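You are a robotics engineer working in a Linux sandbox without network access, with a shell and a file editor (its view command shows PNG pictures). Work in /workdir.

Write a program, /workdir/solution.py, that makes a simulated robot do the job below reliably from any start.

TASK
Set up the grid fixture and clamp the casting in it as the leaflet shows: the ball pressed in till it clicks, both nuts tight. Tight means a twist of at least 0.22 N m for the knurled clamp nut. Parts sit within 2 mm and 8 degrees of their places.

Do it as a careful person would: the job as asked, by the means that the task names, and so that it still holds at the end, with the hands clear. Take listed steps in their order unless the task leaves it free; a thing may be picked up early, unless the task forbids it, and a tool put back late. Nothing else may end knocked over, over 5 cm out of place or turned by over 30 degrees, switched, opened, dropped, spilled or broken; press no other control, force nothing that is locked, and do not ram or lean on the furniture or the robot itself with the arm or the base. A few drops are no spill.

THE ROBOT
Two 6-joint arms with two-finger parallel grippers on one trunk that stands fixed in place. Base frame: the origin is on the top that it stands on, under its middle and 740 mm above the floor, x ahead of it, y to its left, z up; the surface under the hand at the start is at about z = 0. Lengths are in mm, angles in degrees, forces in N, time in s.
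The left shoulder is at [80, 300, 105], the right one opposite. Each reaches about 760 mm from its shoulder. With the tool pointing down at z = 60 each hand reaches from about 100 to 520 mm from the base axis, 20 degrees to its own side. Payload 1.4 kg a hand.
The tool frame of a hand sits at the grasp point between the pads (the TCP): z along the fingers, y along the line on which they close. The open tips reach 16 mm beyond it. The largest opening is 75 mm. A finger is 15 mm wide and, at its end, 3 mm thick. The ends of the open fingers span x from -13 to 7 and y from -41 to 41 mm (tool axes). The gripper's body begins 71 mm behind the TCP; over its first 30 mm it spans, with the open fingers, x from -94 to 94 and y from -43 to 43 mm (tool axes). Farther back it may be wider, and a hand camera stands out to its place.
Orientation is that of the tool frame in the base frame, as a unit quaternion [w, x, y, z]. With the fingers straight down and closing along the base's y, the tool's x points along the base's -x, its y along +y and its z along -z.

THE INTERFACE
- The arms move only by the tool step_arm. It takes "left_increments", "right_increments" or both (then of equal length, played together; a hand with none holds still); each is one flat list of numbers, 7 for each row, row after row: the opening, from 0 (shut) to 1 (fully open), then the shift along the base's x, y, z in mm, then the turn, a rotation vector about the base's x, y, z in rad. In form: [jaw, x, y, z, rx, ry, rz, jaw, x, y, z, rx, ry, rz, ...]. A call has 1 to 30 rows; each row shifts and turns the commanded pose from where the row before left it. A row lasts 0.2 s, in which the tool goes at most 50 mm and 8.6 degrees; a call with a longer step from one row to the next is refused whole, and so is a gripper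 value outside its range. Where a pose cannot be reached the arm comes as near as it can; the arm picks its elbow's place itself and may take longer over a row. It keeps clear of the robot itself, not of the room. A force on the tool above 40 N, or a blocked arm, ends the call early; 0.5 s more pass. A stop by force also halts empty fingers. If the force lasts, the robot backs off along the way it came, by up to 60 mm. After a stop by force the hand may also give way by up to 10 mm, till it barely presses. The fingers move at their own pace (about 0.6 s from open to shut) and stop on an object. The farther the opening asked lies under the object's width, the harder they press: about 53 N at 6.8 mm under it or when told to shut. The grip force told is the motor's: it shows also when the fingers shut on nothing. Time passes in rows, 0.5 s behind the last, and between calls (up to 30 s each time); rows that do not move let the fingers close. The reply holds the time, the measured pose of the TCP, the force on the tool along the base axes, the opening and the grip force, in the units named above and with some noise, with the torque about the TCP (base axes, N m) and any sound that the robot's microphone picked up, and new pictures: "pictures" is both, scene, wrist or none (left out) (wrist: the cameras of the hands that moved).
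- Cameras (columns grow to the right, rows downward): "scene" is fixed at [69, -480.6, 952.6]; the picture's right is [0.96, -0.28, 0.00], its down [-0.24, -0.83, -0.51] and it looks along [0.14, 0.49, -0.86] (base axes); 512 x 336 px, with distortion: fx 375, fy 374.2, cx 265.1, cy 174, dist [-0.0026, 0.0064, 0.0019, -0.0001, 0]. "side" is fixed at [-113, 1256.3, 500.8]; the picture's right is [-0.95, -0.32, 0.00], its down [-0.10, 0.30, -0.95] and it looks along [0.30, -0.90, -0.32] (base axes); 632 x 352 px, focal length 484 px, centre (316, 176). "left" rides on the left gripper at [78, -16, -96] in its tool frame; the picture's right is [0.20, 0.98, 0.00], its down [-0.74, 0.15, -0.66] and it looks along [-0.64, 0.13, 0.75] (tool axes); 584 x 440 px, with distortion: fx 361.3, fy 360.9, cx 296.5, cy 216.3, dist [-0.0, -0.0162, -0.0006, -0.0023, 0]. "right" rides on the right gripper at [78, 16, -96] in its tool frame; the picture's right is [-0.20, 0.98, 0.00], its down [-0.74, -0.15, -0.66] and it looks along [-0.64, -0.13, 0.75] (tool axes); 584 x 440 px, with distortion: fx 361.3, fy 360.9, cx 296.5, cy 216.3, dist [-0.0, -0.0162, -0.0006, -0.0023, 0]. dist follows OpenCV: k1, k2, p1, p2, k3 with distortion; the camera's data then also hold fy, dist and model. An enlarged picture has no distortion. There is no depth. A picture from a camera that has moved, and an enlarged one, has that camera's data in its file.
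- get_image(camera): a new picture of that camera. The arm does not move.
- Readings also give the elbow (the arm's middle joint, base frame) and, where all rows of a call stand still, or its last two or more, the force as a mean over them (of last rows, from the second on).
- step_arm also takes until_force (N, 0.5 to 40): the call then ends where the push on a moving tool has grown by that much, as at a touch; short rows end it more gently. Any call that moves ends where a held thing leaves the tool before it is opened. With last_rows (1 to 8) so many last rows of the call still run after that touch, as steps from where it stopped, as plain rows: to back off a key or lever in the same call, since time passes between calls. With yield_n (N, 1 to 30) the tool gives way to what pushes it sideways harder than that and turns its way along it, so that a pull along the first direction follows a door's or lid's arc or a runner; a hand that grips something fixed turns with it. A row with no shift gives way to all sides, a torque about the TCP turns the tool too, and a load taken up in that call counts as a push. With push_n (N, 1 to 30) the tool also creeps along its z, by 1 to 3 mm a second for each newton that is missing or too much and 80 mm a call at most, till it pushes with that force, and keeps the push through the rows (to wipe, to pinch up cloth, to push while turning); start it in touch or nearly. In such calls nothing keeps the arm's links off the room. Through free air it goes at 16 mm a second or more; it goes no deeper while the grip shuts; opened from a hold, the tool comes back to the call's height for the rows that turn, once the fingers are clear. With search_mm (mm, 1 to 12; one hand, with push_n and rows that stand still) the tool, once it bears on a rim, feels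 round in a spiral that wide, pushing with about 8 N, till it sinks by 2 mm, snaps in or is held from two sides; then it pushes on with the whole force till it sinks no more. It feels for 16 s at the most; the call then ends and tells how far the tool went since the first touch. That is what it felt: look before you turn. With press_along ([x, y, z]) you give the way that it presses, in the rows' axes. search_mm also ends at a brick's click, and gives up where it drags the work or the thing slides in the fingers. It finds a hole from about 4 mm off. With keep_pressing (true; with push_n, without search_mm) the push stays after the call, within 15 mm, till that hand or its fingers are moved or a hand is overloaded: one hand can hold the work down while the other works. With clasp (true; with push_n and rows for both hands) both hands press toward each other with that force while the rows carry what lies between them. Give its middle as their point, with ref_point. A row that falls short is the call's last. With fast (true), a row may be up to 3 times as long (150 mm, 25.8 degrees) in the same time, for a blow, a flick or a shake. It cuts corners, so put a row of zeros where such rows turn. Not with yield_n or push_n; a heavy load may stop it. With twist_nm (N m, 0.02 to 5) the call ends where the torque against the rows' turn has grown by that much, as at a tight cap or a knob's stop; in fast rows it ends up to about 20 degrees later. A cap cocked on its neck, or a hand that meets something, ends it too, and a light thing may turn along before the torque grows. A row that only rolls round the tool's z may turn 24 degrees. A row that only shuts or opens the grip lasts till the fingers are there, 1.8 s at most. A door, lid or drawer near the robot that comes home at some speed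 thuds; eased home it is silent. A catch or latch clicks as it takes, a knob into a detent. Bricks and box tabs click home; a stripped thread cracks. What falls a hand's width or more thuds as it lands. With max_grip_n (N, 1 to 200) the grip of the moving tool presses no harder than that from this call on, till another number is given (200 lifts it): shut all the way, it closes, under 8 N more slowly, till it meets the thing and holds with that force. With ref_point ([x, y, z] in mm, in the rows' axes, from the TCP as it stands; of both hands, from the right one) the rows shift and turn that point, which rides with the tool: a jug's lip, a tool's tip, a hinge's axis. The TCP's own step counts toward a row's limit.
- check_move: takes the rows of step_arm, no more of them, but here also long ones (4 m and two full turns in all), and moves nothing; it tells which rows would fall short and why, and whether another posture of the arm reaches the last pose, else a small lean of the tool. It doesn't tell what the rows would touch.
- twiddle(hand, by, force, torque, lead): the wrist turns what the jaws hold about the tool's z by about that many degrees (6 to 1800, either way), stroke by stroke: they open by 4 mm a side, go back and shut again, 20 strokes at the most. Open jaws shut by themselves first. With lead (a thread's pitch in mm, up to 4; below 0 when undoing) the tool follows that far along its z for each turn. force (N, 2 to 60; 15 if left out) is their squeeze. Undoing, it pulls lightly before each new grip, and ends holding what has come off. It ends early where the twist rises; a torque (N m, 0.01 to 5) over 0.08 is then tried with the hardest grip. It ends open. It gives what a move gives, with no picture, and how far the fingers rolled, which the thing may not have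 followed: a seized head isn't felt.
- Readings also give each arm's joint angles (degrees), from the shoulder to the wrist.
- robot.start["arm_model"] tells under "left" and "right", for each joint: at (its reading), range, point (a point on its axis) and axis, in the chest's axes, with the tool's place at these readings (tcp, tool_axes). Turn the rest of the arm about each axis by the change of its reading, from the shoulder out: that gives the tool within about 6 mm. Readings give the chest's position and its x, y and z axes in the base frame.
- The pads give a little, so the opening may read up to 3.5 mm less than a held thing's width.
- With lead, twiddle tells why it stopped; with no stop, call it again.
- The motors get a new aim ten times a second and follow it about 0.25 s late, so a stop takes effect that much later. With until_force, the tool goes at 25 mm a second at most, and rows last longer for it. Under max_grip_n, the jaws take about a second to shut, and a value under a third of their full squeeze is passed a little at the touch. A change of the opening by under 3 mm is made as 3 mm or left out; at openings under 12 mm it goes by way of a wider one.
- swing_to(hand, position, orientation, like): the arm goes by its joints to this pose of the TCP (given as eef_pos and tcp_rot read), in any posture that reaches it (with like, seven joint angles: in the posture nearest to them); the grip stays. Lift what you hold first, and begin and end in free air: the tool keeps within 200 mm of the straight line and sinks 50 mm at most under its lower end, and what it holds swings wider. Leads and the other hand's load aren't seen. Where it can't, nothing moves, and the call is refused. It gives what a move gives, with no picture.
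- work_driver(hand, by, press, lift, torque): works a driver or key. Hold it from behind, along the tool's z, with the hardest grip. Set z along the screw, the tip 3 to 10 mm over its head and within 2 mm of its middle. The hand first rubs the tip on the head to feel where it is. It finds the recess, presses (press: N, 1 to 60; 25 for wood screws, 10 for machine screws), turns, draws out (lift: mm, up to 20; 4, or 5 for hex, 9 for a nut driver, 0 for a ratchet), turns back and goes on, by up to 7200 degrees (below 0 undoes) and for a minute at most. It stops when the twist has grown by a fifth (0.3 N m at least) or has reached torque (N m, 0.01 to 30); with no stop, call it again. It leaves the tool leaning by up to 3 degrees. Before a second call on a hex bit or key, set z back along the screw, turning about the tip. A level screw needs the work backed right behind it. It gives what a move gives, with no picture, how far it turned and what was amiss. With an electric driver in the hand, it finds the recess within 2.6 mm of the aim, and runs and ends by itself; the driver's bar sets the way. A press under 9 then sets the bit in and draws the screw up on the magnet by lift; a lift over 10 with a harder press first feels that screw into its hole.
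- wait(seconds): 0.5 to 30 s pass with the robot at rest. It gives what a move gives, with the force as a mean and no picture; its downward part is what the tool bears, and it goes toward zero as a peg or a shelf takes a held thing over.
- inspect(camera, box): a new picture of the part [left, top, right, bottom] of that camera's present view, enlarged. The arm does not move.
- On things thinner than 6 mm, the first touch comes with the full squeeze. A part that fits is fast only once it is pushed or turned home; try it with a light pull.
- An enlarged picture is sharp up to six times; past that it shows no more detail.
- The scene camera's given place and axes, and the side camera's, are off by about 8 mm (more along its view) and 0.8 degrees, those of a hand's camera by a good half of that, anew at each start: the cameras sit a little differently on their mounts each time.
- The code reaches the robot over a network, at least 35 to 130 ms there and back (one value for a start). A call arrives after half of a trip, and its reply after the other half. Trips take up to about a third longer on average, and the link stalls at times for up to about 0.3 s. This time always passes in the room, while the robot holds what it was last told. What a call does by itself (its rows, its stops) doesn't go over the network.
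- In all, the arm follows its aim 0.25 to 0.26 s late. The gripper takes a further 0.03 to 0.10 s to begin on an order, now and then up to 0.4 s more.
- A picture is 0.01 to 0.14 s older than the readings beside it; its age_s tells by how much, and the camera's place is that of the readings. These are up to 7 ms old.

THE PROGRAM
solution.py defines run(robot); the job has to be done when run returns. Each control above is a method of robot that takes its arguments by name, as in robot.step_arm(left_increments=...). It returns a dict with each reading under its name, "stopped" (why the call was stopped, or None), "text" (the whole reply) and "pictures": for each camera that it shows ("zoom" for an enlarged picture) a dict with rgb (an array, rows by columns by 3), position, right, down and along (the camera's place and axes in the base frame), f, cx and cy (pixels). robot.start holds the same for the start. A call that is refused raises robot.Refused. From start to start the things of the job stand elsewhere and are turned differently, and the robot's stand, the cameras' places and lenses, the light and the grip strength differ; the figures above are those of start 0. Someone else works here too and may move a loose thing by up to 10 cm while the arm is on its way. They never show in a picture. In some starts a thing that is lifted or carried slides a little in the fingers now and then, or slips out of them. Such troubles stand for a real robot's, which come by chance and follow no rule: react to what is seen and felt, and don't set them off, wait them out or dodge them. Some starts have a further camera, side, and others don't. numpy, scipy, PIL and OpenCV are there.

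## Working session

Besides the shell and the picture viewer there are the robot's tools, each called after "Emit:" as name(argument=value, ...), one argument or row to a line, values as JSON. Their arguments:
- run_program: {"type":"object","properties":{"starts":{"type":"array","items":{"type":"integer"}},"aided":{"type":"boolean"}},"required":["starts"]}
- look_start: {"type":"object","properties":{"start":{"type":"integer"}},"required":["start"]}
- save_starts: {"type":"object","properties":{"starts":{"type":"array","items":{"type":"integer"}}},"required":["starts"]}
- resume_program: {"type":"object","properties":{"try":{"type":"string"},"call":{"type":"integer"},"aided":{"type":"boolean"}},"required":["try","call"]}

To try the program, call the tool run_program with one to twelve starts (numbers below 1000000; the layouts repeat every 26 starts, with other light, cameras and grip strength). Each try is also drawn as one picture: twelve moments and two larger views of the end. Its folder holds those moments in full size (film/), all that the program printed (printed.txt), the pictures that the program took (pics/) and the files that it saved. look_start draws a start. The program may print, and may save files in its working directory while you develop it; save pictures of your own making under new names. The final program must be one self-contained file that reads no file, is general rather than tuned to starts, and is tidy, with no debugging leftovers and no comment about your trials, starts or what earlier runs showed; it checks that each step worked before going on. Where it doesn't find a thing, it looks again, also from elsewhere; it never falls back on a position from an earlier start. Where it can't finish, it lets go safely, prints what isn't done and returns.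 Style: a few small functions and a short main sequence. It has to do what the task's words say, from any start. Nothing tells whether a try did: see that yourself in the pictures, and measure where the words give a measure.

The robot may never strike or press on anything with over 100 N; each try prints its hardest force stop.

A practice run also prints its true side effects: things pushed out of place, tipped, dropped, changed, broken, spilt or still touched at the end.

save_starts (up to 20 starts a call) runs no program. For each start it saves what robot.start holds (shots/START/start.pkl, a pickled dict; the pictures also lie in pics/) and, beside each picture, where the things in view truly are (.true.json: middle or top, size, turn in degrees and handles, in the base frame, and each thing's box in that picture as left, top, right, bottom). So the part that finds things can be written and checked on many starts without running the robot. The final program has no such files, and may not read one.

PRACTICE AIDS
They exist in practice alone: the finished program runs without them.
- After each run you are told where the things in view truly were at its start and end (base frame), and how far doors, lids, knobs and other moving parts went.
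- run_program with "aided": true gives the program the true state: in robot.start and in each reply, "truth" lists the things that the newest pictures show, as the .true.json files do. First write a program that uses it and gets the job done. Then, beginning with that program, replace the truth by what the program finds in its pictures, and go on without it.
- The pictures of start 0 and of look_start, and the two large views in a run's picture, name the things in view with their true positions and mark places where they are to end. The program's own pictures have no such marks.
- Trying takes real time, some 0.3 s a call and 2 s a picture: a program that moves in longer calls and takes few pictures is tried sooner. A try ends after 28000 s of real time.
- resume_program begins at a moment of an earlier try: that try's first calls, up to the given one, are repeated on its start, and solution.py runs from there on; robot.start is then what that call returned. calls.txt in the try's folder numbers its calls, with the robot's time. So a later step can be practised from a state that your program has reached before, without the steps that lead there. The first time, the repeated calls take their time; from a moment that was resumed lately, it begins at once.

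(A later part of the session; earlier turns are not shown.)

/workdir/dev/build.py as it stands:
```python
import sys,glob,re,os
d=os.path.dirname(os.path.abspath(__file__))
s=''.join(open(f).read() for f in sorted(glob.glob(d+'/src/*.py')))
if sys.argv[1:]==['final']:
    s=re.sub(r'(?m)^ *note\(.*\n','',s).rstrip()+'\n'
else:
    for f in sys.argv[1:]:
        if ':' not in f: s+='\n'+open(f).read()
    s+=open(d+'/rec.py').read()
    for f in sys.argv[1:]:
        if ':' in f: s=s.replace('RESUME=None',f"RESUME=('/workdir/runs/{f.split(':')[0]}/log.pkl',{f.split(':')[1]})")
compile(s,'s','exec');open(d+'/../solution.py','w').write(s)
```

```bash
cd /workdir/dev && cat src/00_head* src/10_shapes* src/20_parts* src/30_picture*
```

```text
"""Sets up the grid fixture and clamps the casting in it, in the leaflet's order.

The plate's hole grid calibrates both arms. Every part is measured in the hand
camera before it is gripped, again in the fingers, and once more in its place.
Poses are 4 x 4 matrices, lengths mm and angles radians; the table is z = 0.
"""
import itertools
from contextlib import suppress
from copy import copy
from dataclasses import dataclass, field, replace

import cv2
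import numpy as np
from scipy.spatial.transform import Rotation

DEG = np.pi / 180
Y, Z = np.eye(3)[1:]
CHANCE = np.random.default_rng(0)


class Trouble(Exception):
    """A step did not work."""


# ---------------------------------------------------------------- geometry

def shift(*offset):
    offset = np.asarray(offset[0] if len(offset) == 1 else offset, float)
    pose = np.tile(np.eye(4), offset.shape[:-1] + (1, 1))
    pose[..., :3, 3] = offset
    return pose


def turn(axis, angle):
    """Rotation about the x (0), y (1) or z (2) axis; takes arrays of angles."""
    pose = np.tile(np.eye(4), np.shape(angle) + (1, 1))
    i, j = (axis + 1) % 3, (axis + 2) % 3
    pose[..., i, i] = pose[..., j, j] = np.cos(angle)
    pose[..., j, i] = np.sin(angle)
    pose[..., i, j] = -np.sin(angle)
    return pose


def motion(twist):
    """Pose from a shift and a rotation vector."""
    pose = shift(twist[:3])
    pose[:3, :3] = Rotation.from_rotvec(twist[3:]).as_matrix()
    return pose


def difference(pose, origin):
    """The shift and rotation vector, in the outer frame, that lead from origin to pose."""
    rotation = Rotation.from_matrix(pose[:3, :3] @ origin[:3, :3].T)
    return np.r_[pose[:3, 3] - origin[:3, 3], rotation.as_rotvec()]


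def nudged(pose, twist):
    """The inverse of difference."""
    return shift(pose[:3, 3]) @ motion(twist) @ shift(-pose[:3, 3]) @ pose


def apply(pose, points):
    return np.asarray(points, float) @ np.swapaxes(pose[..., :3, :3], -1, -2) + (
        pose[..., None, :3, 3] if pose.ndim > 2 else pose[:3, 3])


def unit(vector):
    return vector / (np.linalg.norm(vector, axis=-1, keepdims=True) + 1e-12)


def heading(vector):
    return np.arctan2(vector[1], vector[0])


def wrapped(angle):
    return (angle + np.pi) % (2 * np.pi) - np.pi


inv, norm = np.linalg.inv, np.linalg.norm
DOWN = turn(1, np.pi)


# ---------------------------------------------------------------- shapes

FAR = 40.0


class Solid:
    """A convex body between two polygons, with the paint that the camera sees."""

    def __init__(self, low, high, paint):
        self.rings, self.paint = np.array([low, high], float), paint
        self.points = self.rings.reshape(-1, 3)
        self.centre, self.top = self.points.mean(0), self.points[:, 2].max()
        self.radius = norm(self.points - self.centre, axis=1).max()
        low, high = self.rings
        sides = np.cross(np.roll(low + high, -1, 0) - low - high, high - low)
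        caps = [np.cross(ring[1] - ring[0], ring[2] - ring[1]) for ring in self.rings]
        anchors = np.vstack([low, low[:1], high[:1]])
        normals = unit(np.vstack([sides, *caps]))
        self.normals = normals * np.sign(((anchors - self.centre) * normals).sum(1))[:, None]
        self.offsets = (anchors * self.normals).sum(1)

    def edges(self, eye):
        """The ends of the edges that face the eye, and whether each is on the outline."""
        lit = self.normals @ eye > self.offsets
        sides, (low, high) = lit[:-2], self.rings
        starts = np.vstack([low, high, low])
        ends = np.vstack([np.roll(low, -1, 0), np.roll(high, -1, 0), high])
        outline = np.r_[sides != lit[-2], sides != lit[-1], sides != np.roll(sides, 1)]
        crease = np.r_[sides & lit[-2], sides & lit[-1], np.zeros(len(low), bool)]
        keep = outline | crease
        return starts[keep], ends[keep], outline[keep]

    def hides(self, points, eye, grow=0.0):
        rate = (eye - points) @ self.normals.T + 1e-12
        limit = (self.offsets + grow - points @ self.normals.T) / rate
        enter = np.where(rate < 0, limit, 0).max(1)
        return np.maximum(enter, 0) < np.where(rate > 0, limit, 1).min(1)

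    def moved(self, pose):
        return Solid(*apply(pose, self.rings), self.paint)

    def painted(self, paint):
        twin = copy(self)
        twin.paint = paint
        return twin

    def distance(self, points):
        """At least how far the hull of the points lies outside; they run along the last axis but one."""
        return ((points @ self.normals.T).min(-2) - self.offsets).max(-1)


class Sphere(Solid):
    """A steel ball on the z axis."""

    def __init__(self, radius, z):
        super().__init__(circle(0.8 * radius, z - 0.6 * radius), circle(0.8 * radius, z + 0.6 * radius), "steel")

    def edges(self, eye):
        axes = np.linalg.svd([eye - self.centre])[2]
        ring = self.centre + circle(self.radius, 0) @ axes[::-1]
        return ring, np.roll(ring, -1, 0), np.ones(len(ring), bool)


def gaps_between(solids, poses, obstacles):
    """For each pose of the solids, the least gap to an obstacle, up to FAR."""
    gaps, backs = np.full(len(poses), FAR), inv(poses)
    for solid in solids:
        centres, points = apply(poses, [solid.centre]), apply(poses, solid.points)
        for other in obstacles:
            near = other.distance(centres) - solid.radius < gaps
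            if near.any():
                gap = np.maximum(other.distance(points[near]), solid.distance(apply(backs[near], other.points)))
                gaps[near] = np.minimum(gaps[near], gap)
    return gaps


def circle(radius, z, at=(0, 0), count=36):
    angles = np.arange(count) * 2 * np.pi / count
    return np.c_[at[0] + radius * np.cos(angles), at[1] + radius * np.sin(angles), [z] * count]


def rod(radius, low, high, paint="unseen", at=(0, 0), top_radius=None):
    count = 12 if paint == "unseen" else 36
    return Solid(circle(radius, low, at, count), circle(top_radius or radius, high, at, count), paint)


def prism(outline, low, high, paint="unseen"):
    return Solid(*[np.c_[outline, [z] * len(outline)] for z in (low, high)], paint)


def box(half_x, half_y, low, high, at=(0, 0)):
    return prism(np.array([(1, 1), (-1, 1), (-1, -1), (1, -1)]) * (half_x, half_y) + at, low, high)


def spot(radius, z, paint, at=(0, 0), count=24):
    """A round mark, such as a hole, on a face that looks up."""
    return circle(radius, z, at, count), paint


@dataclass
class Shape:
    solids: list
    spots: list = field(default_factory=list)

    def bare(self):
        """The same without paint, to be told from a background of its own colour."""
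        return Shape([solid.painted("steel") for solid in self.solids], self.spots)

    def edge_points(self, eye, screens, spacing):
        """Points on the visible edges, their tangents, a point inside for each, and the paint."""
        groups = []
        for solid in self.solids:
            starts, ends, outline = solid.edges(eye)
            crease = "unseen" if solid.paint in ("unseen", "finger") else "steel"
            groups.append((starts, ends, solid.centre, np.where(outline, solid.paint, crease)))
        for ring, paint in self.spots:
            if eye[2] > ring[0, 2]:
                groups.append((ring, np.roll(ring, -1, 0), ring.mean(0), np.full(len(ring), paint)))
        starts, ends, paints = (np.concatenate([group[i] for group in groups]) for i in (0, 1, 3))
        insides = np.vstack([np.tile(group[2], (len(group[0]), 1)) for group in groups])
        counts = np.ceil(norm(ends - starts, axis=1) / spacing).astype(int)
        index = np.repeat(np.arange(len(counts)), counts)
        share = (np.arange(len(index)) - (np.cumsum(counts) - counts)[index] + 0.5) / counts[index]
        points = starts[index] + share[:, None] * (ends - starts)[index]
        seen = paints[index] != "unseen"
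        for solid in self.solids:
            seen[seen] = ~solid.hides(points[seen], eye, -0.1)
        for solid in screens:
            seen[seen] = ~solid.hides(points[seen], eye, 0.7)
        index = index[seen]
        return points[seen], unit(ends - starts)[index], insides[index], paints[index]


# ---------------------------------------------------------------- the things

PITCH, TOP, SHANK = 30.0, 22.0, 14.0
RINGS = {"yellow": [(-2, 0), (0, -1), (2, 0)], "blue": [(-1, 1), (1, 1)],
         "red": [(-4, 0), (4, 0)], "green": [(3, -2)]}
STUDS, STUD_TOP = [(-3, 0), (3, 0)], 42.0
HOLES = np.array([(i, j) for i in range(-4, 5) for j in range(-2, 3) if (i, j) not in STUDS])
PLATE = Shape([box(140, 80, -TOP, 0), box(162, 11, -TOP, -13)]
              + [rod(4.2, 0, STUD_TOP, at=PITCH * np.array(at)) for at in STUDS],
              [spot(5.1, 0, "dark", at, 16) for at in PITCH * HOLES])
TABLE, BLOCK = box(2000, 2000, -200, 0), box(95, 46, 0, 18)
WALL, CLUTTER = box(2000, 200, -TOP, 900, (0, 610)), box(2000, 2000, 0, 85)
STANDS = [rod(62, 0, 70), rod(45, 0, 600, at=(-15, 0))] + [
    solid for at in ((60, 300), (60, -300))
    for solid in (box(37, 101, 0, 8, at), rod(42, 0, 60, at=at), rod(55, 60, 160, at=at))]
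UPPER_ARM, FOREARM = box(38, 40, -264, 30), box(60, 40, -30, 275, (-30, 0))
WRIST = box(65, 32, -215, -135, (-32, 0))


def tent(half_width):
    """A standing card such as the leaflet; its foot lies along x and it leans towards y."""
    return Solid(box(half_width, 100, 0, 1, (0, 100)).rings[0],
                 box(half_width, 35, 270, 271, (0, 165)).rings[0], "unseen")


@dataclass(eq=False)
class Kind:
    """A sort of part. Its frame's z is up and its origin lies on the face that it is seated on."""
    name: str
    paint: str
    shape: Shape
    hull: list
    leans: tuple       # the degrees by which it may be tipped over when it rests on the bench
    places: list       # its poses on the plate
    width: float       # across its axis
    grip: tuple        # the point between the fingertips
    entry: float       # how far above its place it first meets something
    round: bool = True

    @property
    def rests(self):
        points = np.vstack([solid.points for solid in self.shape.solids])
        return [shift(0, 0, -apply(pose, points)[:, 2].min()) @ pose for pose in turn(1, DEG * np.array(self.leans))]

    @property
    def ends(self):
        return self.hull[0].points[:, 2].min(), self.hull[-1].top

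    def span(self, grip):
        """The part's width between the fingers; grip is the tool in the part's frame."""
        return self.width if abs(grip[2, 1]) < 0.5 else np.ptp(self.ends)

    def opening(self, grip):
        """The least opening that is safe round the part."""
        return self.span(grip) + (18 if self is STRAP else 8)


def peg(name, paint, radius, height, head, leans=(0, 90)):
    """A part with a steel shank for a ringed hole, a painted body and a steel head."""
    top = max(solid.top for solid in head) + 3 * (paint == "green")
    solids = [rod(4, -SHANK, 1 - SHANK, "steel", top_radius=5), rod(5, 1 - SHANK, 0, "steel"),
              rod(radius, 0, height, paint), *head]
    return Kind(name, paint, Shape(solids), [rod(5, -SHANK, 0), rod(radius, 0, top)], leans,
                [shift(PITCH * i, PITCH * j, 0) for i, j in RINGS[paint]], 2 * radius, (0, 0, 7), SHANK)


def mirrored(half):
    return half + [(x, -y) for x, y in half[::-1]]


FLANGE = [(y, x) for x, y in mirrored([(-41, 18), (-13, 71), (13, 71), (41, 38)])]
BAR = mirrored([(-41, 12), (22, 12), (34, 6)])
PAD = peg("rest pad", "yellow", 11, 11.2, [rod(8.3, 11.2, 13.7, "steel")], (0, 90, 180, 67, 124))
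PIN = peg("locating pin", "blue", 9, 13, [rod(4, 13, 24.5, "steel"), rod(4, 24.5, 27, "steel", top_radius=1.5)])
POST = peg("heel post", "red", 9, 21, [rod(4, 21, 27, "steel"), rod(4, 27, 29, "steel", top_radius=2.7)])
BALL = peg("tooling ball", "green", 9, 12.2, [rod(3.6, 12.2, 19, "steel"), Sphere(8, 26)])
CASTING = Kind("casting", "dark",
               Shape([prism(FLANGE, 0, 8, "dark"), rod(22, 8, 26, "dark")],
                     [spot(15, 26, "dark"), spot(21.8, 26, "bright", count=36)]
                     + [spot(radius, 8, paint, (x, 30)) for x in (-30, 30)
                        for radius, paint in ((4.4, "dark"), (8.2, "bright"))]),
               [prism(FLANGE, 0, 8), rod(22, 8, 26)], (0,), [shift(0, 0, 14)], 44, (0, 0, 16), 13, False)
STRAP = Kind("strap clamp", "dark",
             Shape([prism(BAR, 0, 12, "dark")], [spot(4.6, 12, "dark", (x, 0)) for x in (-30, 0)]),
             [prism(BAR, 0, 12)], (0,), [shift(-90, 0, 21), shift(90, 0, 21) @ turn(2, np.pi)],
             24, (-10, 0, 7), STUD_TOP - 21, False)
NUT = Kind("clamp nut", "brass",
           Shape([rod(9.9, 0, 8.5, "brass"), rod(15.8, 8.5, 19.3, "brass")], [spot(4.3, 20, "dark")]),
           [rod(16, 0, 20)], (0, 90, 180, 54), [shift(-90, 0, 40), shift(90, 0, 40)], 32, (0, 0, 14), STUD_TOP - 40)
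PEGS = [PAD, PIN, POST, BALL]
KINDS = PEGS + [CASTING, STRAP, NUT]


@dataclass(eq=False)
class Part:
    kind: Kind
    pose: np.ndarray
    support: float = 0.0
    place: np.ndarray = None  # on the plate, once the part is seated
    done: bool = False        # seen in its place, and pressed in or tightened if need be

    @property
    def seated(self):
        return self.place is not None

    @property
    def body(self):
        return apply(self.pose, self.kind.grip)

    @property
    def hull(self):
        return [solid.moved(self.pose) for solid in self.kind.hull]


def fingers(width):
    """The two fingers in the tool frame."""
    solids = []
    for side in (1, -1):
        rings = [[(x, side * (width / 2 + y), z) for x, y in
                  ((front, inner), (front, outer), (back, outer), (back, inner))]
                 for z, back, front, inner, outer in
                 ((16, -6, 6.5, 0, 3), (-9, -28, 7, 0.7, 7.5), (-40, -55, 7.5, 1.7, 18),
                  (-49, -75, 7.5, 2, 21), (-53, -95, 7.5, 2, 22))]
        solids += [Solid(low, high, "unseen" if low[0][2] < 0 else "finger")
                   for low, high in zip(rings, rings[1:])]
    return solids


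def hand(side, width):
    """The fingers, the gripper's body, its motor and the camera on its stalk."""
    return fingers(width) + [box(51, max(42, width / 2 + 22), -86, -53, (-44, 0)),
                             rod(30, -200, -86, at=(-44, 0)), box(55, 10, -127, -100, (30, -10 * side)),
                             box(14, 12, -24, 2).moved(nominal_mount(side))]


# ---------------------------------------------------------------- pictures

HUES = {"red": (358, 22, 0.36), "yellow": (52, 15, 0.38), "brass": (54, 16, 0.36),
        "blue": (216, 22, 0.36), "green": (136, 24, 0.3), "wood": (35, 15, 0.24)}
BENCH = np.array([0.87, 1.0, 0.89])


def greyness(rgb):
    """From -1 for the bench's green to 1 for steel, paper and black."""
    return np.clip((0.045 - np.log(rgb + 4) @ np.float32([-0.5, 1, -0.5])) / 0.035, -1, 1)


def likeness(rgb, paint):
    """How well colours fit a paint: from 0 to 1 for a hue, else by their brightness."""
    if paint not in HUES:
        brightness = 1.5 * np.log(rgb.sum(-1) + 20)
        return brightness if paint == "bright" else 0.2 * greyness(rgb) - brightness
    hsv = cv2.cvtColor(np.ascontiguousarray(rgb, np.float32), cv2.COLOR_RGB2HSV)
    hue, width, saturation = HUES[paint]
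    off = np.abs((hsv[..., 0] - hue + 180) % 360 - 180)
    chroma = hsv[..., 1] * hsv[..., 2] / (hsv[..., 2] + 4)
    return np.clip((width - off) / 8 + 0.5, 0, 1) * np.clip((chroma - saturation) / 0.16 + 0.5, 0, 1)


def balance(rgb):
    """The gains that give the green bench its known colour."""
    colours = rgb.reshape(-1, 3) + 1.0
    colours = colours[colours[:, 1] > 60] / colours[colours[:, 1] > 60, 1:2]
    return BENCH / np.median(colours[(colours[:, 0] < 0.97) & (colours.sum(1) < 2.86)], 0)


class Picture:
    """An undistorted, colour-balanced picture with the camera's pose and the solids in its way."""

    def __init__(self, data, gains):
        self.pose, self.screens, self.focal = np.eye(4), [], data["f"]
        self.lens = np.array([[data["f"], 0, data["cx"] - 0.5],
                              [0, data.get("fy", data["f"]), data["cy"] - 0.5], [0, 0, 1]])
        rgb = data["rgb"].astype(np.float32)
        self.size = np.array(rgb.shape[1::-1])
        if data.get("dist") is not None:
            maps = cv2.initUndistortRectifyMap(self.lens, np.array(data["dist"], float), None,
                                               self.lens, tuple(self.size), cv2.CV_32FC1)
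            rgb = cv2.remap(rgb, *maps, cv2.INTER_LINEAR, borderMode=cv2.BORDER_REPLICATE)
        self.rgb = cv2.GaussianBlur(rgb * np.float32(gains), (0, 0), 0.6)

    @property
    def eye(self):
        return self.pose[:3, 3]

    def project(self, points):
        local = (points - self.eye) @ self.pose[:3, :3] @ self.lens.T
        return local[..., :2] / np.maximum(local[..., 2:], 1.0)

    def on_level(self, pixels, z):
        """Where the rays through these pixels meet the height z."""
        pixels = np.asarray(pixels, float)
        rays = np.concatenate([pixels, np.ones(pixels.shape[:-1] + (1,))], -1)
        rays = rays @ inv(self.lens).T @ self.pose[:3, :3].T
        return self.eye + rays * (z - self.eye[2]) / np.minimum(rays[..., 2:], -1e-3)

    def holds(self, pixels, border=2):
        return ((pixels > border) & (pixels < self.size - 1 - border)).all(-1)

    def shows(self, points, screens, border=3):
        """Whether these points are in plain view, near enough and not seen too flatly."""
        rays = self.eye - points
        seen = self.holds(self.project(points), border) & (norm(rays, axis=-1) < np.minimum(540, 1.8 * rays[..., 2]))
        for solid in self.screens + screens:
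            seen[seen] = ~solid.hides(points[seen], self.eye, 5)
        return seen

    def sample(self, pixels):
        return cv2.remap(self.rgb, np.float32(pixels), None, cv2.INTER_LINEAR,
                         borderMode=cv2.BORDER_REPLICATE)

    def scale(self, point):
        """Pixels to a millimetre at this point."""
        return self.focal / max((point - self.eye) @ self.pose[:3, 2], 1.0)

    def grain(self, point):
        """The finest detail worth looking for at this point, in mm."""
        return max(1 / self.scale(point), 0.22)


@dataclass
class Fit:
    pose: np.ndarray
    support: float = 0.0       # the share of the model's edges that the picture bears out
    count: int = 0
    weight: np.ndarray = None  # the inverse covariance of a nudge of the pose


def find_edges(picture, shape, pose, reach):
    """How many grains the picture's edges lie outside the model's, and how a nudge moves those."""
    back = inv(pose)
    screens = [solid.moved(back) for solid in picture.screens]
    grain = picture.grain(pose[:3, 3])
    points, tangents, insides, paints = shape.edge_points(apply(back, picture.eye), screens, 3.5 * grain)
    pixel = grain * picture.scale(pose[:3, 3])
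    points, tangents, insides = apply(pose, points), tangents @ pose[:3, :3].T, apply(pose, insides)
    pixels = picture.project(points)
    normals = unit(picture.project(points + 0.1 * tangents) - pixels) @ [[0, 1], [-1, 0]]
    normals *= np.sign(((pixels - picture.project(insides)) * normals).sum(1))[:, None]
    keep = picture.holds(pixels, 4)
    if keep.sum() < 12:
        return None
    points, pixels, normals, paints = points[keep], pixels[keep], normals[keep], paints[keep]
    steps = np.arange(-np.ceil(reach) - 3, np.ceil(reach) + 4)
    colours = picture.sample(pixels[:, None] + normals[:, None] * steps[:, None] * pixel)
    slope = norm(colours[:, 3:-1] - colours[:, 1:-3], axis=2)
    score = np.sqrt(slope / (colours[:, 2:-2].sum(2) + 60))
    for paint in set(paints) - {"steel"}:
        fits = likeness(colours[paints == paint], paint)
        score[paints == paint] *= np.clip(1.5 * (fits[:, :-4] - fits[:, 4:]), 0, 1)
    before, middle, after = slope[:, :-2], slope[:, 1:-1], slope[:, 2:]
    score = score[:, 1:-1] * ((middle >= before) & (middle > after))
    best = (np.arange(len(score)), (score / (1 + (steps[3:-3] / reach) ** 2)).argmax(1))
    bend = np.minimum((before - 2 * middle + after)[best], -1e-6)
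    gaps = steps[3:-3][best[1]] + np.clip(0.5 * (before - after)[best] / bend, -0.5, 0.5)
    trust = np.clip(score[best] / 0.15 - 0.7, 0, 1) * np.where(paints == "steel", 0.4, 1.0)
    along = np.stack([((picture.project(points + 0.01 * axis) - pixels) * normals).sum(1) / 0.01 / pixel
                      for axis in np.eye(3)], 1)
    return gaps, np.c_[along, np.cross(points - pose[:3, 3], along)], trust, paints


def fit_pose(picture, shape, guess, slack, reach=3.0, axes=np.eye(4)):
    """Moves a shape onto its edges in the picture, starting within reach mm of them.

    slack tells how far the guess may be off: three shifts and three turns, in these axes.
    """
    axes = np.kron(np.eye(2), axes[:3, :3])
    pose, stiffness = guess, axes @ np.diag(np.array(slack, float) ** -2) @ axes.T
    first = np.clip(reach / picture.grain(guess[:3, 3]), 2.5, 45)
    for reach in np.r_[np.geomspace(first, 2.5, 5), 2]:
        edges = find_edges(picture, shape, pose, reach)
        if edges is None:
            return Fit(guess)
        gaps, rates, trust, paints = edges
        step, spread = np.zeros(6), 0.25 * reach
        for _ in range(4):
            share = trust / (1 + ((gaps - rates @ step) / (2 * spread)) ** 2) ** 2
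            weighted = rates.T * share / spread ** 2 * min(1, 60 / len(gaps))
            step = np.linalg.solve(weighted @ rates + stiffness,
                                   weighted @ gaps - stiffness @ difference(pose, guess))
        pose = nudged(pose, step)
    met = trust * (np.abs(gaps - rates @ step) < 1.1)
    support = met.sum() / np.where(paints == "steel", 0.4, 1.0).sum()
    return Fit(pose, support, int((met > 0.3).sum()), weighted @ rates)
```

```bash
cd /workdir/dev && python3 build.py
```

```text
(no output)
```

Emit:
run_program(
  starts=[94,95,96,97,98,99,100,101,102,103,104,105],
)

```text
start 94: the program ran to its end; ended at 1853 s after 817 calls; force stops 0; side effects: none; picture: runs/052_start94/film.png
truly, at the start (base frame, mm): yellow rest pad middle [246.0, -192.0, 14.0], turned -107.0 degrees; yellow rest pad middle [399.0, 40.0, 14.0], turned -18.0 degrees; yellow rest pad middle [398.0, -314.0, 14.0], turned -118.0 degrees; blue locating pin middle [331.0, 89.0, 21.0], turned -88.0 degrees; blue locating pin middle [71.0, -84.0, 21.0], turned 74.0 degrees; red heel post middle [418.0, 86.0, 22.0], turned -118.0 degrees; red heel post middle [262.0, 168.0, 22.0], turned -133.0 degrees; bearing cover casting middle [608.0, -284.0, 13.0], turned -53.0 degrees; black strap clamp middle [397.0, -432.0, 6.0], turned -136.0 degrees; black strap clamp middle [640.0, -480.0, 6.0], turned -57.0 degrees; green tooling ball middle [545.0, -60.0, 9.0], turned 156.0 degrees; knurled clamp nut middle [481.0, -319.0, 10.0], turned -44.0 degrees; knurled clamp nut middle [531.0, -448.0, 10.0], turned -152.0 degrees; locator block middle [191.0, 64.0, 9.0], turned -45.0 degrees; fixture leaflet middle [675.0, 17.0, 133.0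], turned -47.0 degrees
truly, at the end (base frame, mm): yellow rest pad middle [392.0, -152.0, 22.0], turned -110.0 degrees; yellow rest pad middle [456.0, -173.0, 22.0], turned -111.0 degrees; yellow rest pad middle [371.0, -88.0, 22.0], turned -141.0 degrees; blue locating pin middle [414.0, -88.0, 29.0], turned -110.0 degrees; blue locating pin middle [456.0, -131.0, 29.0], turned -48.0 degrees; red heel post middle [329.0, -46.0, 30.0], turned -130.0 degrees; red heel post middle [499.0, -216.0, 30.0], turned 115.0 degrees; bearing cover casting middle [414.0, -131.0, 49.0], turned -45.0 degrees; black strap clamp middle [480.0, -197.0, 49.0], turned 135.0 degrees; black strap clamp middle [348.0, -65.0, 49.0], turned -45.0 degrees; green tooling ball middle [435.0, -237.0, 32.0], turned -109.0 degrees; knurled clamp nut middle [350.0, -67.0, 65.0], turned -12.0 degrees; knurled clamp nut middle [477.0, -194.0, 65.0], turned -171.0 degrees
The fixture is set up and the casting is clamped.
calls 817 real 1809 cpu 138

start 95: the program ran to its end; ended at 1756 s after 745 calls; force stops 0; side effects: none; picture: runs/052_start95/film.png
truly, at the start (base frame, mm): yellow rest pad middle [405.0, 152.0, 14.0], turned -11.0 degrees; yellow rest pad middle [157.0, -174.0, 14.0], turned -119.0 degrees; yellow rest pad middle [429.0, -38.0, 14.0], turned -80.0 degrees; blue locating pin middle [213.0, -132.0, 21.0], turned 180.0 degrees; blue locating pin middle [543.0, 15.0, 21.0], turned 9.0 degrees; red heel post middle [504.0, -31.0, 22.0], turned 1.0 degrees; red heel post middle [138.0, -33.0, 22.0], turned 17.0 degrees; bearing cover casting middle [442.0, -525.0, 13.0], turned 106.0 degrees; black strap clamp middle [153.0, -596.0,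 6.0], turned -9.0 degrees; black strap clamp middle [431.0, -665.0, 6.0], turned -28.0 degrees; green tooling ball middle [479.0, 35.0, 9.0], turned -131.0 degrees; knurled clamp nut middle [341.0, -457.0, 10.0], turned 99.0 degrees; knurled clamp nut middle [497.0, -251.0, 10.0], turned 168.0 degrees; locator block middle [330.0, 60.0, 9.0], turned -90.0 degrees; fixture leaflet middle [671.0, -348.0, 133.0], turned -91.0 degrees
truly, at the end (base frame, mm): yellow rest pad middle [350.0, -175.0, 22.0], turned -101.0 degrees; yellow rest pad middle [320.0, -235.0, 22.0], turned -119.0 degrees; yellow rest pad middle [350.0, -295.0, 22.0], turned -40.0 degrees; blue locating pin middle [380.0, -265.0, 29.0], turned 139.0 degrees; blue locating pin middle [380.0, -205.0, 29.0], turned 16.0 degrees; red heel post middle [350.0, -355.0, 30.0], turned 152.0 degrees; red heel post middle [350.0, -115.0, 30.0], turned -2.0 degrees; bearing cover casting middle [350.0, -236.0, 49.0], turned -90.0 degrees; black strap clamp middle [350.0, -328.0, 49.0], turned 90.0 degrees; black strap clamp middle [350.0, -141.0, 49.0], turned -90.0 degrees; green tooling ball middle [290.0, -325.0, 32.0], turned -102.0 degrees; knurled clamp nut middle [350.0, -145.0, 65.0], turned 121.0 degrees; knurled clamp nut middle [350.0, -325.0, 65.0], turned 120.0 degrees
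The fixture is set up and the casting is clamped.
calls 745 real 1798 cpu 195

start 96: the program ran to its end; ended at 1757 s after 792 calls; force stops 0; side effects: none; picture: runs/052_start96/film.png
truly, at the start (base frame, mm): yellow rest pad middle [136.0, 22.0, 14.0], turned -16.0 degrees; yellow rest pad middle [221.0, 26.0, 14.0], turned 131.0 degrees; yellow rest pad middle [530.0, -28.0, 14.0], turned -118.0 degrees; blue locating pin middle [437.0, 229.0, 21.0], turned -59.0 degrees; blue locating pin middle [203.0, 360.0, 21.0], turned -138.0 degrees; red heel post middle [494.0, 236.0, 22.0], turned 141.0 degrees; red heel post middle [526.0, 147.0, 22.0], turned -162.0 degrees; bearing cover casting middle [462.0, -375.0, 13.0], turned -165.0 degrees; black strap clamp middle [252.0, -498.0, 6.0], turned 155.0 degrees; black strap clamp middle [510.0, -247.0, 6.0], turned -170.0 degrees; green tooling ball middle [140.0, -110.0, 9.0], turned -112.0 degrees; knurled clamp nut middle [186.0, -177.0, 10.0], turned 117.0 degrees; locator block middle [330.0, 160.0, 9.0], turned -90.0 degrees; fixture leaflet middle [670.0, -126.0, 133.0], turned -87.0 degrees
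truly, at the end (base frame, mm): yellow rest pad middle [320.0, -135.0, 22.0], turned -57.0 degrees; yellow rest pad middle [350.0, -195.0, 22.0], turned 130.0 degrees; yellow rest pad middle [350.0, -75.0, 22.0], turned -59.0 degrees; blue locating pin middle [380.0, -105.0, 29.0], turned -101.0 degrees; blue locating pin middle [380.0, -165.0, 29.0], turned 93.0 degrees; red heel post middle [350.0, -15.0, 30.0], turned 110.0 degrees; red heel post middle [350.0, -255.0, 30.0], turned -163.0 degrees; bearing cover casting middle [350.0, -135.0, 49.0], turned -90.0 degrees; black strap clamp middle [350.0, -42.0, 49.0], turned -90.0 degrees; black strap clamp middle [350.0, -229.0, 49.0], turned 91.0 degrees; green tooling ball middle [290.0, -225.0, 32.0], turned -47.0 degrees; knurled clamp nut middle [350.0, -225.0, 65.0], turned -155.0 degrees; knurled clamp nut middle [350.0, -45.0, 65.0], turned 103.0 degrees
The fixture is set up and the casting is clamped.
calls 792 real 1804 cpu 164

start 97: the program ran to its end; ended at 1750 s after 757 calls; force stops 0; side effects: none; picture: runs/052_start97/film.png
truly, at the start (base frame, mm): yellow rest pad middle [473.0, -81.0, 14.0], turned 44.0 degrees; yellow rest pad middle [186.0, -162.0, 14.0], turned 48.0 degrees; yellow rest pad middle [236.0, -19.0, 14.0], turned -150.0 degrees; blue locating pin middle [141.0, -147.0, 21.0], turned -19.0 degrees; blue locating pin middle [96.0, 82.0, 21.0], turned -96.0 degrees; red heel post middle [279.0, -84.0, 22.0], turned -95.0 degrees; red heel post middle [427.0, 66.0, 22.0], turned 32.0 degrees; bearing cover casting middle [455.0, -422.0, 13.0], turned 41.0 degrees; black strap clamp middle [186.0, -341.0, 6.0], turned -104.0 degrees; black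 strap clamp middle [427.0, -554.0, 6.0], turned 152.0 degrees; green tooling ball middle [153.0, -227.0, 9.0], turned 161.0 degrees; knurled clamp nut middle [238.0, -620.0, 10.0], turned 95.0 degrees; knurled clamp nut middle [269.0, -680.0, 10.0], turned -20.0 degrees; locator block middle [330.0, 60.0, 9.0], turned -90.0 degrees; fixture leaflet middle [672.0, -199.0, 133.0], turned -87.0 degrees; planet gear middle [365.0, 702.0, 12.0], turned -90.0 degrees
truly, at the end (base frame, mm): yellow rest pad middle [350.0, -175.0, 22.0], turned -66.0 degrees; yellow rest pad middle [320.0, -235.0, 22.0], turned 27.0 degrees; yellow rest pad middle [350.0, -295.0, 22.0], turned -174.0 degrees; blue locating pin middle [380.0, -265.0, 29.0], turned -55.0 degrees; blue locating pin middle [380.0, -205.0, 29.0], turned -97.0 degrees; red heel post middle [350.0, -115.0, 30.0], turned -125.0 degrees; red heel post middle [350.0, -355.0, 30.0], turned 42.0 degrees; bearing cover casting middle [350.0, -235.0, 49.0], turned -91.0 degrees; black strap clamp middle [349.0, -328.0, 49.0], turned 90.0 degrees; black strap clamp middle [350.0, -142.0, 49.0], turned -89.0 degrees; green tooling ball middle [290.0, -325.0, 32.0], turned -31.0 degrees; knurled clamp nut middle [350.0, -325.0, 65.0], turned 106.0 degrees; knurled clamp nut middle [350.0, -145.0, 65.0], turned 37.0 degrees; planet gear middle [365.0, 702.0, 12.0], turned -90.0 degrees; washer board middle [275.0, 767.0, 8.0], turned -90.0 degrees; planet gear middle [365.0, 777.0, 12.0], turned -90.0 degrees
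The fixture is set up and the casting is clamped.
calls 757 real 1886 cpu 172

start 98: the program ran to its end; ended at 2881 s after 1291 calls; force stops 0; side effects: none; picture: runs/052_start98/film.png
truly, at the start (base frame, mm): yellow rest pad middle [158.0, 21.0, 14.0], turned 54.0 degrees; yellow rest pad middle [469.0, -294.0, 14.0], turned -123.0 degrees; yellow rest pad middle [217.0, 106.0, 14.0], turned 41.0 degrees; blue locating pin middle [285.0, 188.0, 21.0], turned 49.0 degrees; blue locating pin middle [115.0, -204.0, 21.0], turned 101.0 degrees; red heel post middle [245.0, -26.0, 22.0], turned -45.0 degrees; red heel post middle [548.0, 46.0, 22.0], turned 68.0 degrees; bearing cover casting middle [418.0, -612.0, 13.0], turned -67.0 degrees; black strap clamp middle [177.0, -307.0, 6.0], turned -126.0 degrees; black strap clamp middle [167.0, -467.0, 6.0], turned -102.0 degrees; green tooling ball middle [448.0, -132.0, 9.0], turned -59.0 degrees; knurled clamp nut middle [389.0, -418.0, 10.0], turned -18.0 degrees; knurled clamp nut middle [235.0, -544.0, 10.0], turned -116.0 degrees; fixture leaflet middle [646.0, -301.0, 133.0], turned -99.0 degrees; locator block middle [330.0, 60.0, 9.0], turned -90.0 degrees
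truly, at the end (base frame, mm): yellow rest pad middle [350.0, -295.0, 22.0], turned 44.0 degrees; yellow rest pad middle [320.0, -235.0, 22.0], turned -114.0 degrees; yellow rest pad middle [350.0, -175.0, 22.0], turned -112.0 degrees; blue locating pin middle [380.0, -265.0, 29.0], turned -11.0 degrees; blue locating pin middle [380.0, -205.0, 29.0], turned 60.0 degrees; red heel post middle [350.0, -115.0, 30.0], turned -76.0 degrees; red heel post middle [350.0, -355.0, 30.0], turned 92.0 degrees; bearing cover casting middle [350.0, -235.0, 49.0], turned -91.0 degrees; black strap clamp middle [350.0, -141.0, 49.0], turned -89.0 degrees; black strap clamp middle [350.0, -329.0, 49.0], turned 90.0 degrees; green tooling ball middle [290.0, -325.0, 32.0], turned 168.0 degrees; knurled clamp nut middle [350.0, -145.0, 65.0], turned -56.0 degrees; knurled clamp nut middle [350.0, -325.0, 65.0], turned -122.0 degrees; washer board middle [275.0, 767.0, 8.0], turned -90.0 degrees
The fixture is set up and the casting is clamped.
calls 1291 real 2636 cpu 410

start 99: the program ran to its end; ended at 1956 s after 800 calls; force stops 0; side effects: none; picture: runs/052_start99/film.png
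truly, at the start (base frame, mm): yellow rest pad middle [229.0, -34.0, 14.0], turned -52.0 degrees; yellow rest pad middle [484.0, -66.0, 14.0], turned 35.0 degrees; yellow rest pad middle [189.0, -129.0, 14.0], turned 137.0 degrees; blue locating pin middle [476.0, -222.0, 21.0], turned -118.0 degrees; blue locating pin middle [471.0, 241.0, 21.0], turned -19.0 degrees; red heel post middle [149.0, 55.0, 22.0], turned 136.0 degrees; red heel post middle [189.0, 208.0, 22.0], turned 30.0 degrees; bearing cover casting middle [469.0, -445.0, 13.0], turned 63.0 degrees; black strap clamp middle [209.0, -261.0, 6.0], turned 80.0 degrees; black strap clamp middle [483.0, -276.0, 6.0], turned 17.0 degrees; green tooling ball middle [366.0, 46.0, 9.0], turned -151.0 degrees; knurled clamp nut middle [357.0, -596.0, 10.0], turned -88.0 degrees; knurled clamp nut middle [105.0, -453.0, 10.0], turned -132.0 degrees; locator block middle [330.0, 160.0, 9.0], turned -90.0 degrees; fixture leaflet middle [671.0, -158.0, 133.0], turned -86.0 degrees
truly, at the end (base frame, mm): yellow rest pad middle [350.0, -195.0, 22.0], turned -81.0 degrees; yellow rest pad middle [350.0, -75.0, 22.0], turned 57.0 degrees; yellow rest pad middle [320.0, -135.0, 22.0], turned 108.0 degrees; blue locating pin middle [380.0, -165.0, 29.0], turned -108.0 degrees; blue locating pin middle [380.0, -105.0, 29.0], turned -56.0 degrees; red heel post middle [350.0, -15.0, 30.0], turned 125.0 degrees; red heel post middle [350.0, -255.0, 30.0], turned 11.0 degrees; bearing cover casting middle [350.0, -136.0, 49.0], turned -90.0 degrees; black strap clamp middle [350.0, -42.0, 49.0], turned -89.0 degrees; black strap clamp middle [349.0, -229.0, 49.0], turned 90.0 degrees; green tooling ball middle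 [290.0, -225.0, 32.0], turned -51.0 degrees; knurled clamp nut middle [350.0, -45.0, 65.0], turned -40.0 degrees; knurled clamp nut middle [350.0, -225.0, 65.0], turned -34.0 degrees; planet gear middle [365.0, 802.0, 12.0], turned -90.0 degrees; washer board middle [275.0, 867.0, 8.0], turned -90.0 degrees
The fixture is set up and the casting is clamped.
calls 800 real 1948 cpu 186

start 100: the program ran to its end; ended at 1819 s after 780 calls; force stops 0; side effects: none; picture: runs/052_start100/film.png
truly, at the start (base frame, mm): yellow rest pad middle [301.0, 86.0, 14.0], turned 170.0 degrees; yellow rest pad middle [276.0, -172.0, 14.0], turned 43.0 degrees; yellow rest pad middle [199.0, -142.0, 14.0], turned 63.0 degrees; blue locating pin middle [375.0, 103.0, 21.0], turned -22.0 degrees; blue locating pin middle [287.0, 229.0, 21.0], turned -14.0 degrees; red heel post middle [536.0, -83.0, 22.0], turned 49.0 degrees; red heel post middle [334.0, -182.0, 22.0], turned 118.0 degrees; bearing cover casting middle [617.0, -237.0, 13.0], turned 172.0 degrees; black strap clamp middle [518.0, -512.0, 6.0], turned 47.0 degrees; black strap clamp middle [458.0, -321.0, 6.0], turned -135.0 degrees; green tooling ball middle [403.0, -249.0, 9.0], turned -130.0 degrees; knurled clamp nut middle [319.0, -237.0, 10.0], turned 69.0 degrees; knurled clamp nut middle [456.0, -452.0, 10.0], turned -86.0 degrees; locator block middle [191.0, 64.0, 9.0], turned -45.0 degrees; fixture leaflet middle [568.0, 113.0, 133.0], turned -42.0 degrees
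truly, at the end (base frame, mm): yellow rest pad middle [456.0, -173.0, 22.0], turned -35.0 degrees; yellow rest pad middle [371.0, -88.0, 22.0], turned -23.0 degrees; yellow rest pad middle [392.0, -152.0, 22.0], turned 38.0 degrees; blue locating pin middle [413.0, -89.0, 29.0], turned -50.0 degrees; blue locating pin middle [456.0, -131.0, 29.0], turned -49.0 degrees; red heel post middle [498.0, -216.0, 30.0], turned -15.0 degrees; red heel post middle [329.0, -46.0, 30.0], turned 74.0 degrees; bearing cover casting middle [414.0, -131.0, 49.0], turned -44.0 degrees; black strap clamp middle [348.0, -65.0, 49.0], turned -44.0 degrees; black strap clamp middle [479.0, -197.0, 49.0], turned 135.0 degrees; green tooling ball middle [435.0, -237.0, 32.0], turned -149.0 degrees; knurled clamp nut middle [477.0, -194.0, 65.0], turned 18.0 degrees; knurled clamp nut middle [350.0, -67.0, 65.0], turned -66.0 degrees
The fixture is set up and the casting is clamped.
calls 780 real 1860 cpu 168

start 101: the program ran to its end; ended at 1999 s after 806 calls; force stops 0; side effects: none; picture: runs/052_start101/film.png
truly, at the start (base frame, mm): yellow rest pad middle [171.0, 92.0, 14.0], turned -86.0 degrees; yellow rest pad middle [152.0, -75.0, 14.0], turned 103.0 degrees; yellow rest pad middle [247.0, -138.0, 14.0], turned -41.0 degrees; blue locating pin middle [414.0, 38.0, 21.0], turned -164.0 degrees; blue locating pin middle [315.0, 39.0, 9.0], turned -173.0 degrees; red heel post middle [478.0, -75.0, 22.0], turned -41.0 degrees; red heel post middle [432.0, 76.0, 22.0], turned -172.0 degrees; bearing cover casting middle [504.0, -435.0, 13.0], turned -173.0 degrees; black strap clamp middle [155.0, -226.0, 6.0], turned 99.0 degrees; black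 strap clamp middle [492.0, -149.0, 6.0], turned -91.0 degrees; green tooling ball middle [225.0, -71.0, 9.0], turned 5.0 degrees; knurled clamp nut middle [307.0, -364.0, 10.0], turned -65.0 degrees; knurled clamp nut middle [352.0, -446.0, 10.0], turned -172.0 degrees; locator block middle [330.0, 161.0, 9.0], turned -90.0 degrees; fixture leaflet middle [646.0, -129.0, 133.0], turned -91.0 degrees
truly, at the end (base frame, mm): yellow rest pad middle [350.0, -195.0, 22.0], turned -87.0 degrees; yellow rest pad middle [350.0, -75.0, 22.0], turned 88.0 degrees; blue locating pin middle [380.0, -165.0, 29.0], turned 144.0 degrees; blue locating pin middle [380.0, -105.0, 29.0], turned 86.0 degrees; red heel post middle [350.0, -15.0, 30.0], turned 18.0 degrees; red heel post middle [350.0, -255.0, 30.0], turned -42.0 degrees; bearing cover casting middle [350.0, -135.0, 49.0], turned -90.0 degrees; black strap clamp middle [350.0, -41.0, 49.0], turned -89.0 degrees; black strap clamp middle [350.0, -229.0, 49.0], turned 91.0 degrees; green tooling ball middle [290.0, -225.0, 32.0], turned 87.0 degrees; knurled clamp nut middle [350.0, -45.0, 65.0], turned -44.0 degrees; knurled clamp nut middle [350.0, -225.0, 65.0], turned -167.0 degrees; planet gear middle [365.0, 802.0, 12.0], turned -90.0 degrees
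The fixture is set up and the casting is clamped.
calls 806 real 2087 cpu 278

start 102: the program ran to its end; ended at 1992 s after 857 calls; force stops 0; side effects: none; picture: runs/052_start102/film.png
truly, at the start (base frame, mm): yellow rest pad middle [470.0, 148.0, 14.0], turned -66.0 degrees; yellow rest pad middle [373.0, 127.0, 14.0], turned 100.0 degrees; yellow rest pad middle [202.0, -11.0, 14.0], turned 123.0 degrees; blue locating pin middle [469.0, 222.0, 21.0], turned -69.0 degrees; blue locating pin middle [225.0, 59.0, 21.0], turned -108.0 degrees; red heel post middle [469.0, 26.0, 22.0], turned -155.0 degrees; red heel post middle [188.0, 100.0, 22.0], turned 154.0 degrees; bearing cover casting middle [317.0, -448.0, 13.0], turned -180.0 degrees; black strap clamp middle [187.0, -307.0, 6.0], turned 32.0 degrees; black strap clamp middle [201.0, -104.0, 6.0], turned -36.0 degrees; green tooling ball middle [422.0, 293.0, 9.0], turned -43.0 degrees; knurled clamp nut middle [221.0, -186.0, 10.0], turned -116.0 degrees; knurled clamp nut middle [361.0, -249.0, 10.0], turned -176.0 degrees; locator block middle [330.0, 260.0, 9.0], turned -90.0 degrees; fixture leaflet middle [620.0, 27.0, 133.0], turned -93.0 degrees
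truly, at the end (base frame, mm): yellow rest pad middle [320.0, -35.0, 22.0], turned -44.0 degrees; yellow rest pad middle [350.0, 25.0, 22.0], turned 111.0 degrees; yellow rest pad middle [350.0, -95.0, 22.0], turned -60.0 degrees; blue locating pin middle [380.0, -5.0, 29.0], turned -106.0 degrees; blue locating pin middle [380.0, -65.0, 29.0], turned -137.0 degrees; red heel post middle [350.0, -155.0, 30.0], turned -84.0 degrees; red heel post middle [350.0, 85.0, 30.0], turned -86.0 degrees; bearing cover casting middle [350.0, -36.0, 49.0], turned -90.0 degrees; black strap clamp middle [349.0, -129.0, 49.0], turned 90.0 degrees; black strap clamp middle [350.0, 59.0, 49.0], turned -90.0 degrees; green tooling ball middle [290.0, -125.0, 32.0], turned -57.0 degrees; knurled clamp nut middle [350.0, -125.0, 65.0], turned -161.0 degrees; knurled clamp nut middle [350.0, 55.0, 65.0], turned -47.0 degrees; locator block middle [330.0, 260.0, 9.0], turned -90.0 degrees
The fixture is set up and the casting is clamped.
calls 857 real 1982 cpu 203

start 103: the program ran to its end; ended at 2334 s after 968 calls; force stops 0; side effects: none; picture: runs/052_start103/film.png
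truly, at the start (base frame, mm): yellow rest pad middle [613.0, 252.0, 14.0], turned -67.0 degrees; yellow rest pad middle [732.0, 377.0, 14.0], turned 144.0 degrees; yellow rest pad middle [542.0, 231.0, 14.0], turned 168.0 degrees; blue locating pin middle [280.0, 378.0, 21.0], turned 15.0 degrees; blue locating pin middle [586.0, 201.0, 21.0], turned -148.0 degrees; red heel post middle [333.0, 350.0, 22.0], turned 71.0 degrees; red heel post middle [329.0, 291.0, 22.0], turned -123.0 degrees; bearing cover casting middle [212.0, -114.0, 13.0], turned -177.0 degrees; black strap clamp middle [202.0, 319.0, 6.0], turned -136.0 degrees; black strap clamp middle [4.0, 165.0, 6.0], turned -43.0 degrees; green tooling ball middle [425.0, 69.0, 9.0], turned -92.0 degrees; knurled clamp nut middle [100.0, -16.0, 10.0], turned 126.0 degrees; knurled clamp nut middle [182.0, 143.0, 10.0], turned 101.0 degrees; locator block middle [559.0, 375.0, 9.0], turned -135.0 degrees; fixture leaflet middle [622.0, 15.0, 133.0], turned -131.0 degrees
truly, at the end (base frame, mm): yellow rest pad middle [407.0, 194.0, 22.0], turned -33.0 degrees; yellow rest pad middle [322.0, 110.0, 22.0], turned 50.0 degrees; yellow rest pad middle [343.0, 173.0, 22.0], turned 152.0 degrees; blue locating pin middle [364.0, 110.0, 29.0], turned -38.0 degrees; blue locating pin middle [406.0, 152.0, 29.0], turned -144.0 degrees; red heel post middle [449.0, 237.0, 30.0], turned 85.0 degrees; red heel post middle [279.0, 67.0, 30.0], turned 91.0 degrees; bearing cover casting middle [364.0, 152.0, 49.0], turned -135.0 degrees; black strap clamp middle [431.0, 218.0, 49.0], turned -134.0 degrees; black strap clamp middle [298.0, 86.0, 49.0], turned 45.0 degrees; green tooling ball middle [258.0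, 131.0, 32.0], turned 78.0 degrees; knurled clamp nut middle [428.0, 216.0, 65.0], turned -60.0 degrees; knurled clamp nut middle [301.0, 88.0, 65.0], turned 60.0 degrees
The fixture is set up and the casting is clamped.
calls 968 real 2390 cpu 359

start 104: the program ran to its end; ended at 1946 s after 857 calls; force stops 0; side effects: none; picture: runs/052_start104/film.png
truly, at the start (base frame, mm): yellow rest pad middle [415.0, 449.0, 14.0], turned -64.0 degrees; yellow rest pad middle [190.0, 254.0, 14.0], turned -18.0 degrees; yellow rest pad middle [154.0, 162.0, 14.0], turned 31.0 degrees; blue locating pin middle [473.0, 181.0, 21.0], turned 113.0 degrees; blue locating pin middle [255.0, 358.0, 21.0], turned 153.0 degrees; red heel post middle [428.0, 298.0, 22.0], turned -160.0 degrees; red heel post middle [166.0, 434.0, 22.0], turned -19.0 degrees; bearing cover casting middle [490.0, -173.0, 13.0], turned 104.0 degrees; black strap clamp middle [194.0, -298.0, 6.0], turned -164.0 degrees; black strap clamp middle [189.0, -10.0, 6.0], turned 139.0 degrees; green tooling ball middle [514.0, 18.0, 9.0], turned 165.0 degrees; knurled clamp nut middle [359.0, -123.0, 10.0], turned 37.0 degrees; knurled clamp nut middle [482.0, -339.0, 10.0], turned -157.0 degrees; locator block middle [330.0, 360.0, 9.0], turned -90.0 degrees; fixture leaflet middle [662.0, 151.0, 133.0], turned -89.0 degrees
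truly, at the end (base frame, mm): yellow rest pad middle [320.0, 65.0, 22.0], turned -123.0 degrees; yellow rest pad middle [350.0, 5.0, 22.0], turned 133.0 degrees; yellow rest pad middle [350.0, 125.0, 22.0], turned -8.0 degrees; blue locating pin middle [380.0, 35.0, 29.0], turned 95.0 degrees; blue locating pin middle [380.0, 95.0, 29.0], turned 124.0 degrees; red heel post middle [350.0, -55.0, 30.0], turned 111.0 degrees; red heel post middle [350.0, 185.0, 30.0], turned -8.0 degrees; bearing cover casting middle [350.0, 65.0, 49.0], turned -90.0 degrees; black strap clamp middle [350.0, 159.0, 49.0], turned -89.0 degrees; black strap clamp middle [350.0, -29.0, 49.0], turned 90.0 degrees; green tooling ball middle [290.0, -25.0, 32.0], turned -156.0 degrees; knurled clamp nut middle [350.0, 155.0, 65.0], turned -32.0 degrees; knurled clamp nut middle [350.0, -25.0, 65.0], turned -146.0 degrees; locator block middle [330.0, 360.0, 9.0], turned -90.0 degrees
The fixture is set up and the casting is clamped.
calls 857 real 1959 cpu 233

start 105: the program ran to its end; ended at 2011 s after 834 calls; force stops 0; side effects: none; picture: runs/052_start105/film.png
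truly, at the start (base frame, mm): yellow rest pad middle [471.0, 132.0, 14.0], turned -147.0 degrees; yellow rest pad middle [447.0, 271.0, 11.0], turned -112.0 degrees; yellow rest pad middle [232.0, 205.0, 14.0], turned 47.0 degrees; blue locating pin middle [328.0, 427.0, 21.0], turned -89.0 degrees; blue locating pin middle [215.0, 325.0, 21.0], turned 108.0 degrees; red heel post middle [236.0, 137.0, 22.0], turned -90.0 degrees; red heel post middle [422.0, 225.0, 22.0], turned 171.0 degrees; bearing cover casting middle [419.0, -295.0, 13.0], turned 133.0 degrees; black strap clamp middle [146.0, -206.0, 6.0], turned -61.0 degrees; black strap clamp middle [184.0, 53.0, 6.0], turned 42.0 degrees; green tooling ball middle [331.0, 143.0, 9.0], turned -156.0 degrees; knurled clamp nut middle [162.0, -281.0, 10.0], turned -103.0 degrees; knurled clamp nut middle [336.0, -461.0, 10.0], turned -135.0 degrees; locator block middle [330.0, 260.0, 9.0], turned -90.0 degrees; fixture leaflet middle [604.0, 80.0, 133.0], turned -91.0 degrees
truly, at the end (base frame, mm): yellow rest pad middle [320.0, -35.0, 22.0], turned -126.0 degrees; yellow rest pad middle [350.0, 25.0, 22.0], turned -141.0 degrees; blue locating pin middle [380.0, -5.0, 29.0], turned -160.0 degrees; blue locating pin middle [380.0, -65.0, 29.0], turned 11.0 degrees; red heel post middle [350.0, -155.0, 30.0], turned 93.0 degrees; bearing cover casting middle [350.0, -36.0, 49.0], turned -90.0 degrees; black strap clamp middle [351.0, 58.0, 49.0], turned -90.0 degrees; black strap clamp middle [349.0, -129.0, 49.0], turned 90.0 degrees; knurled clamp nut middle [350.0, 55.0, 65.0], turned 60.0 degrees; knurled clamp nut middle [350.0, -125.0, 65.0], turned -115.0 degrees; locator block middle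 [330.0, 260.0, 9.0], turned -90.0 degrees
The fixture is set up and the casting is clamped.
calls 834 real 2125 cpu 289
```

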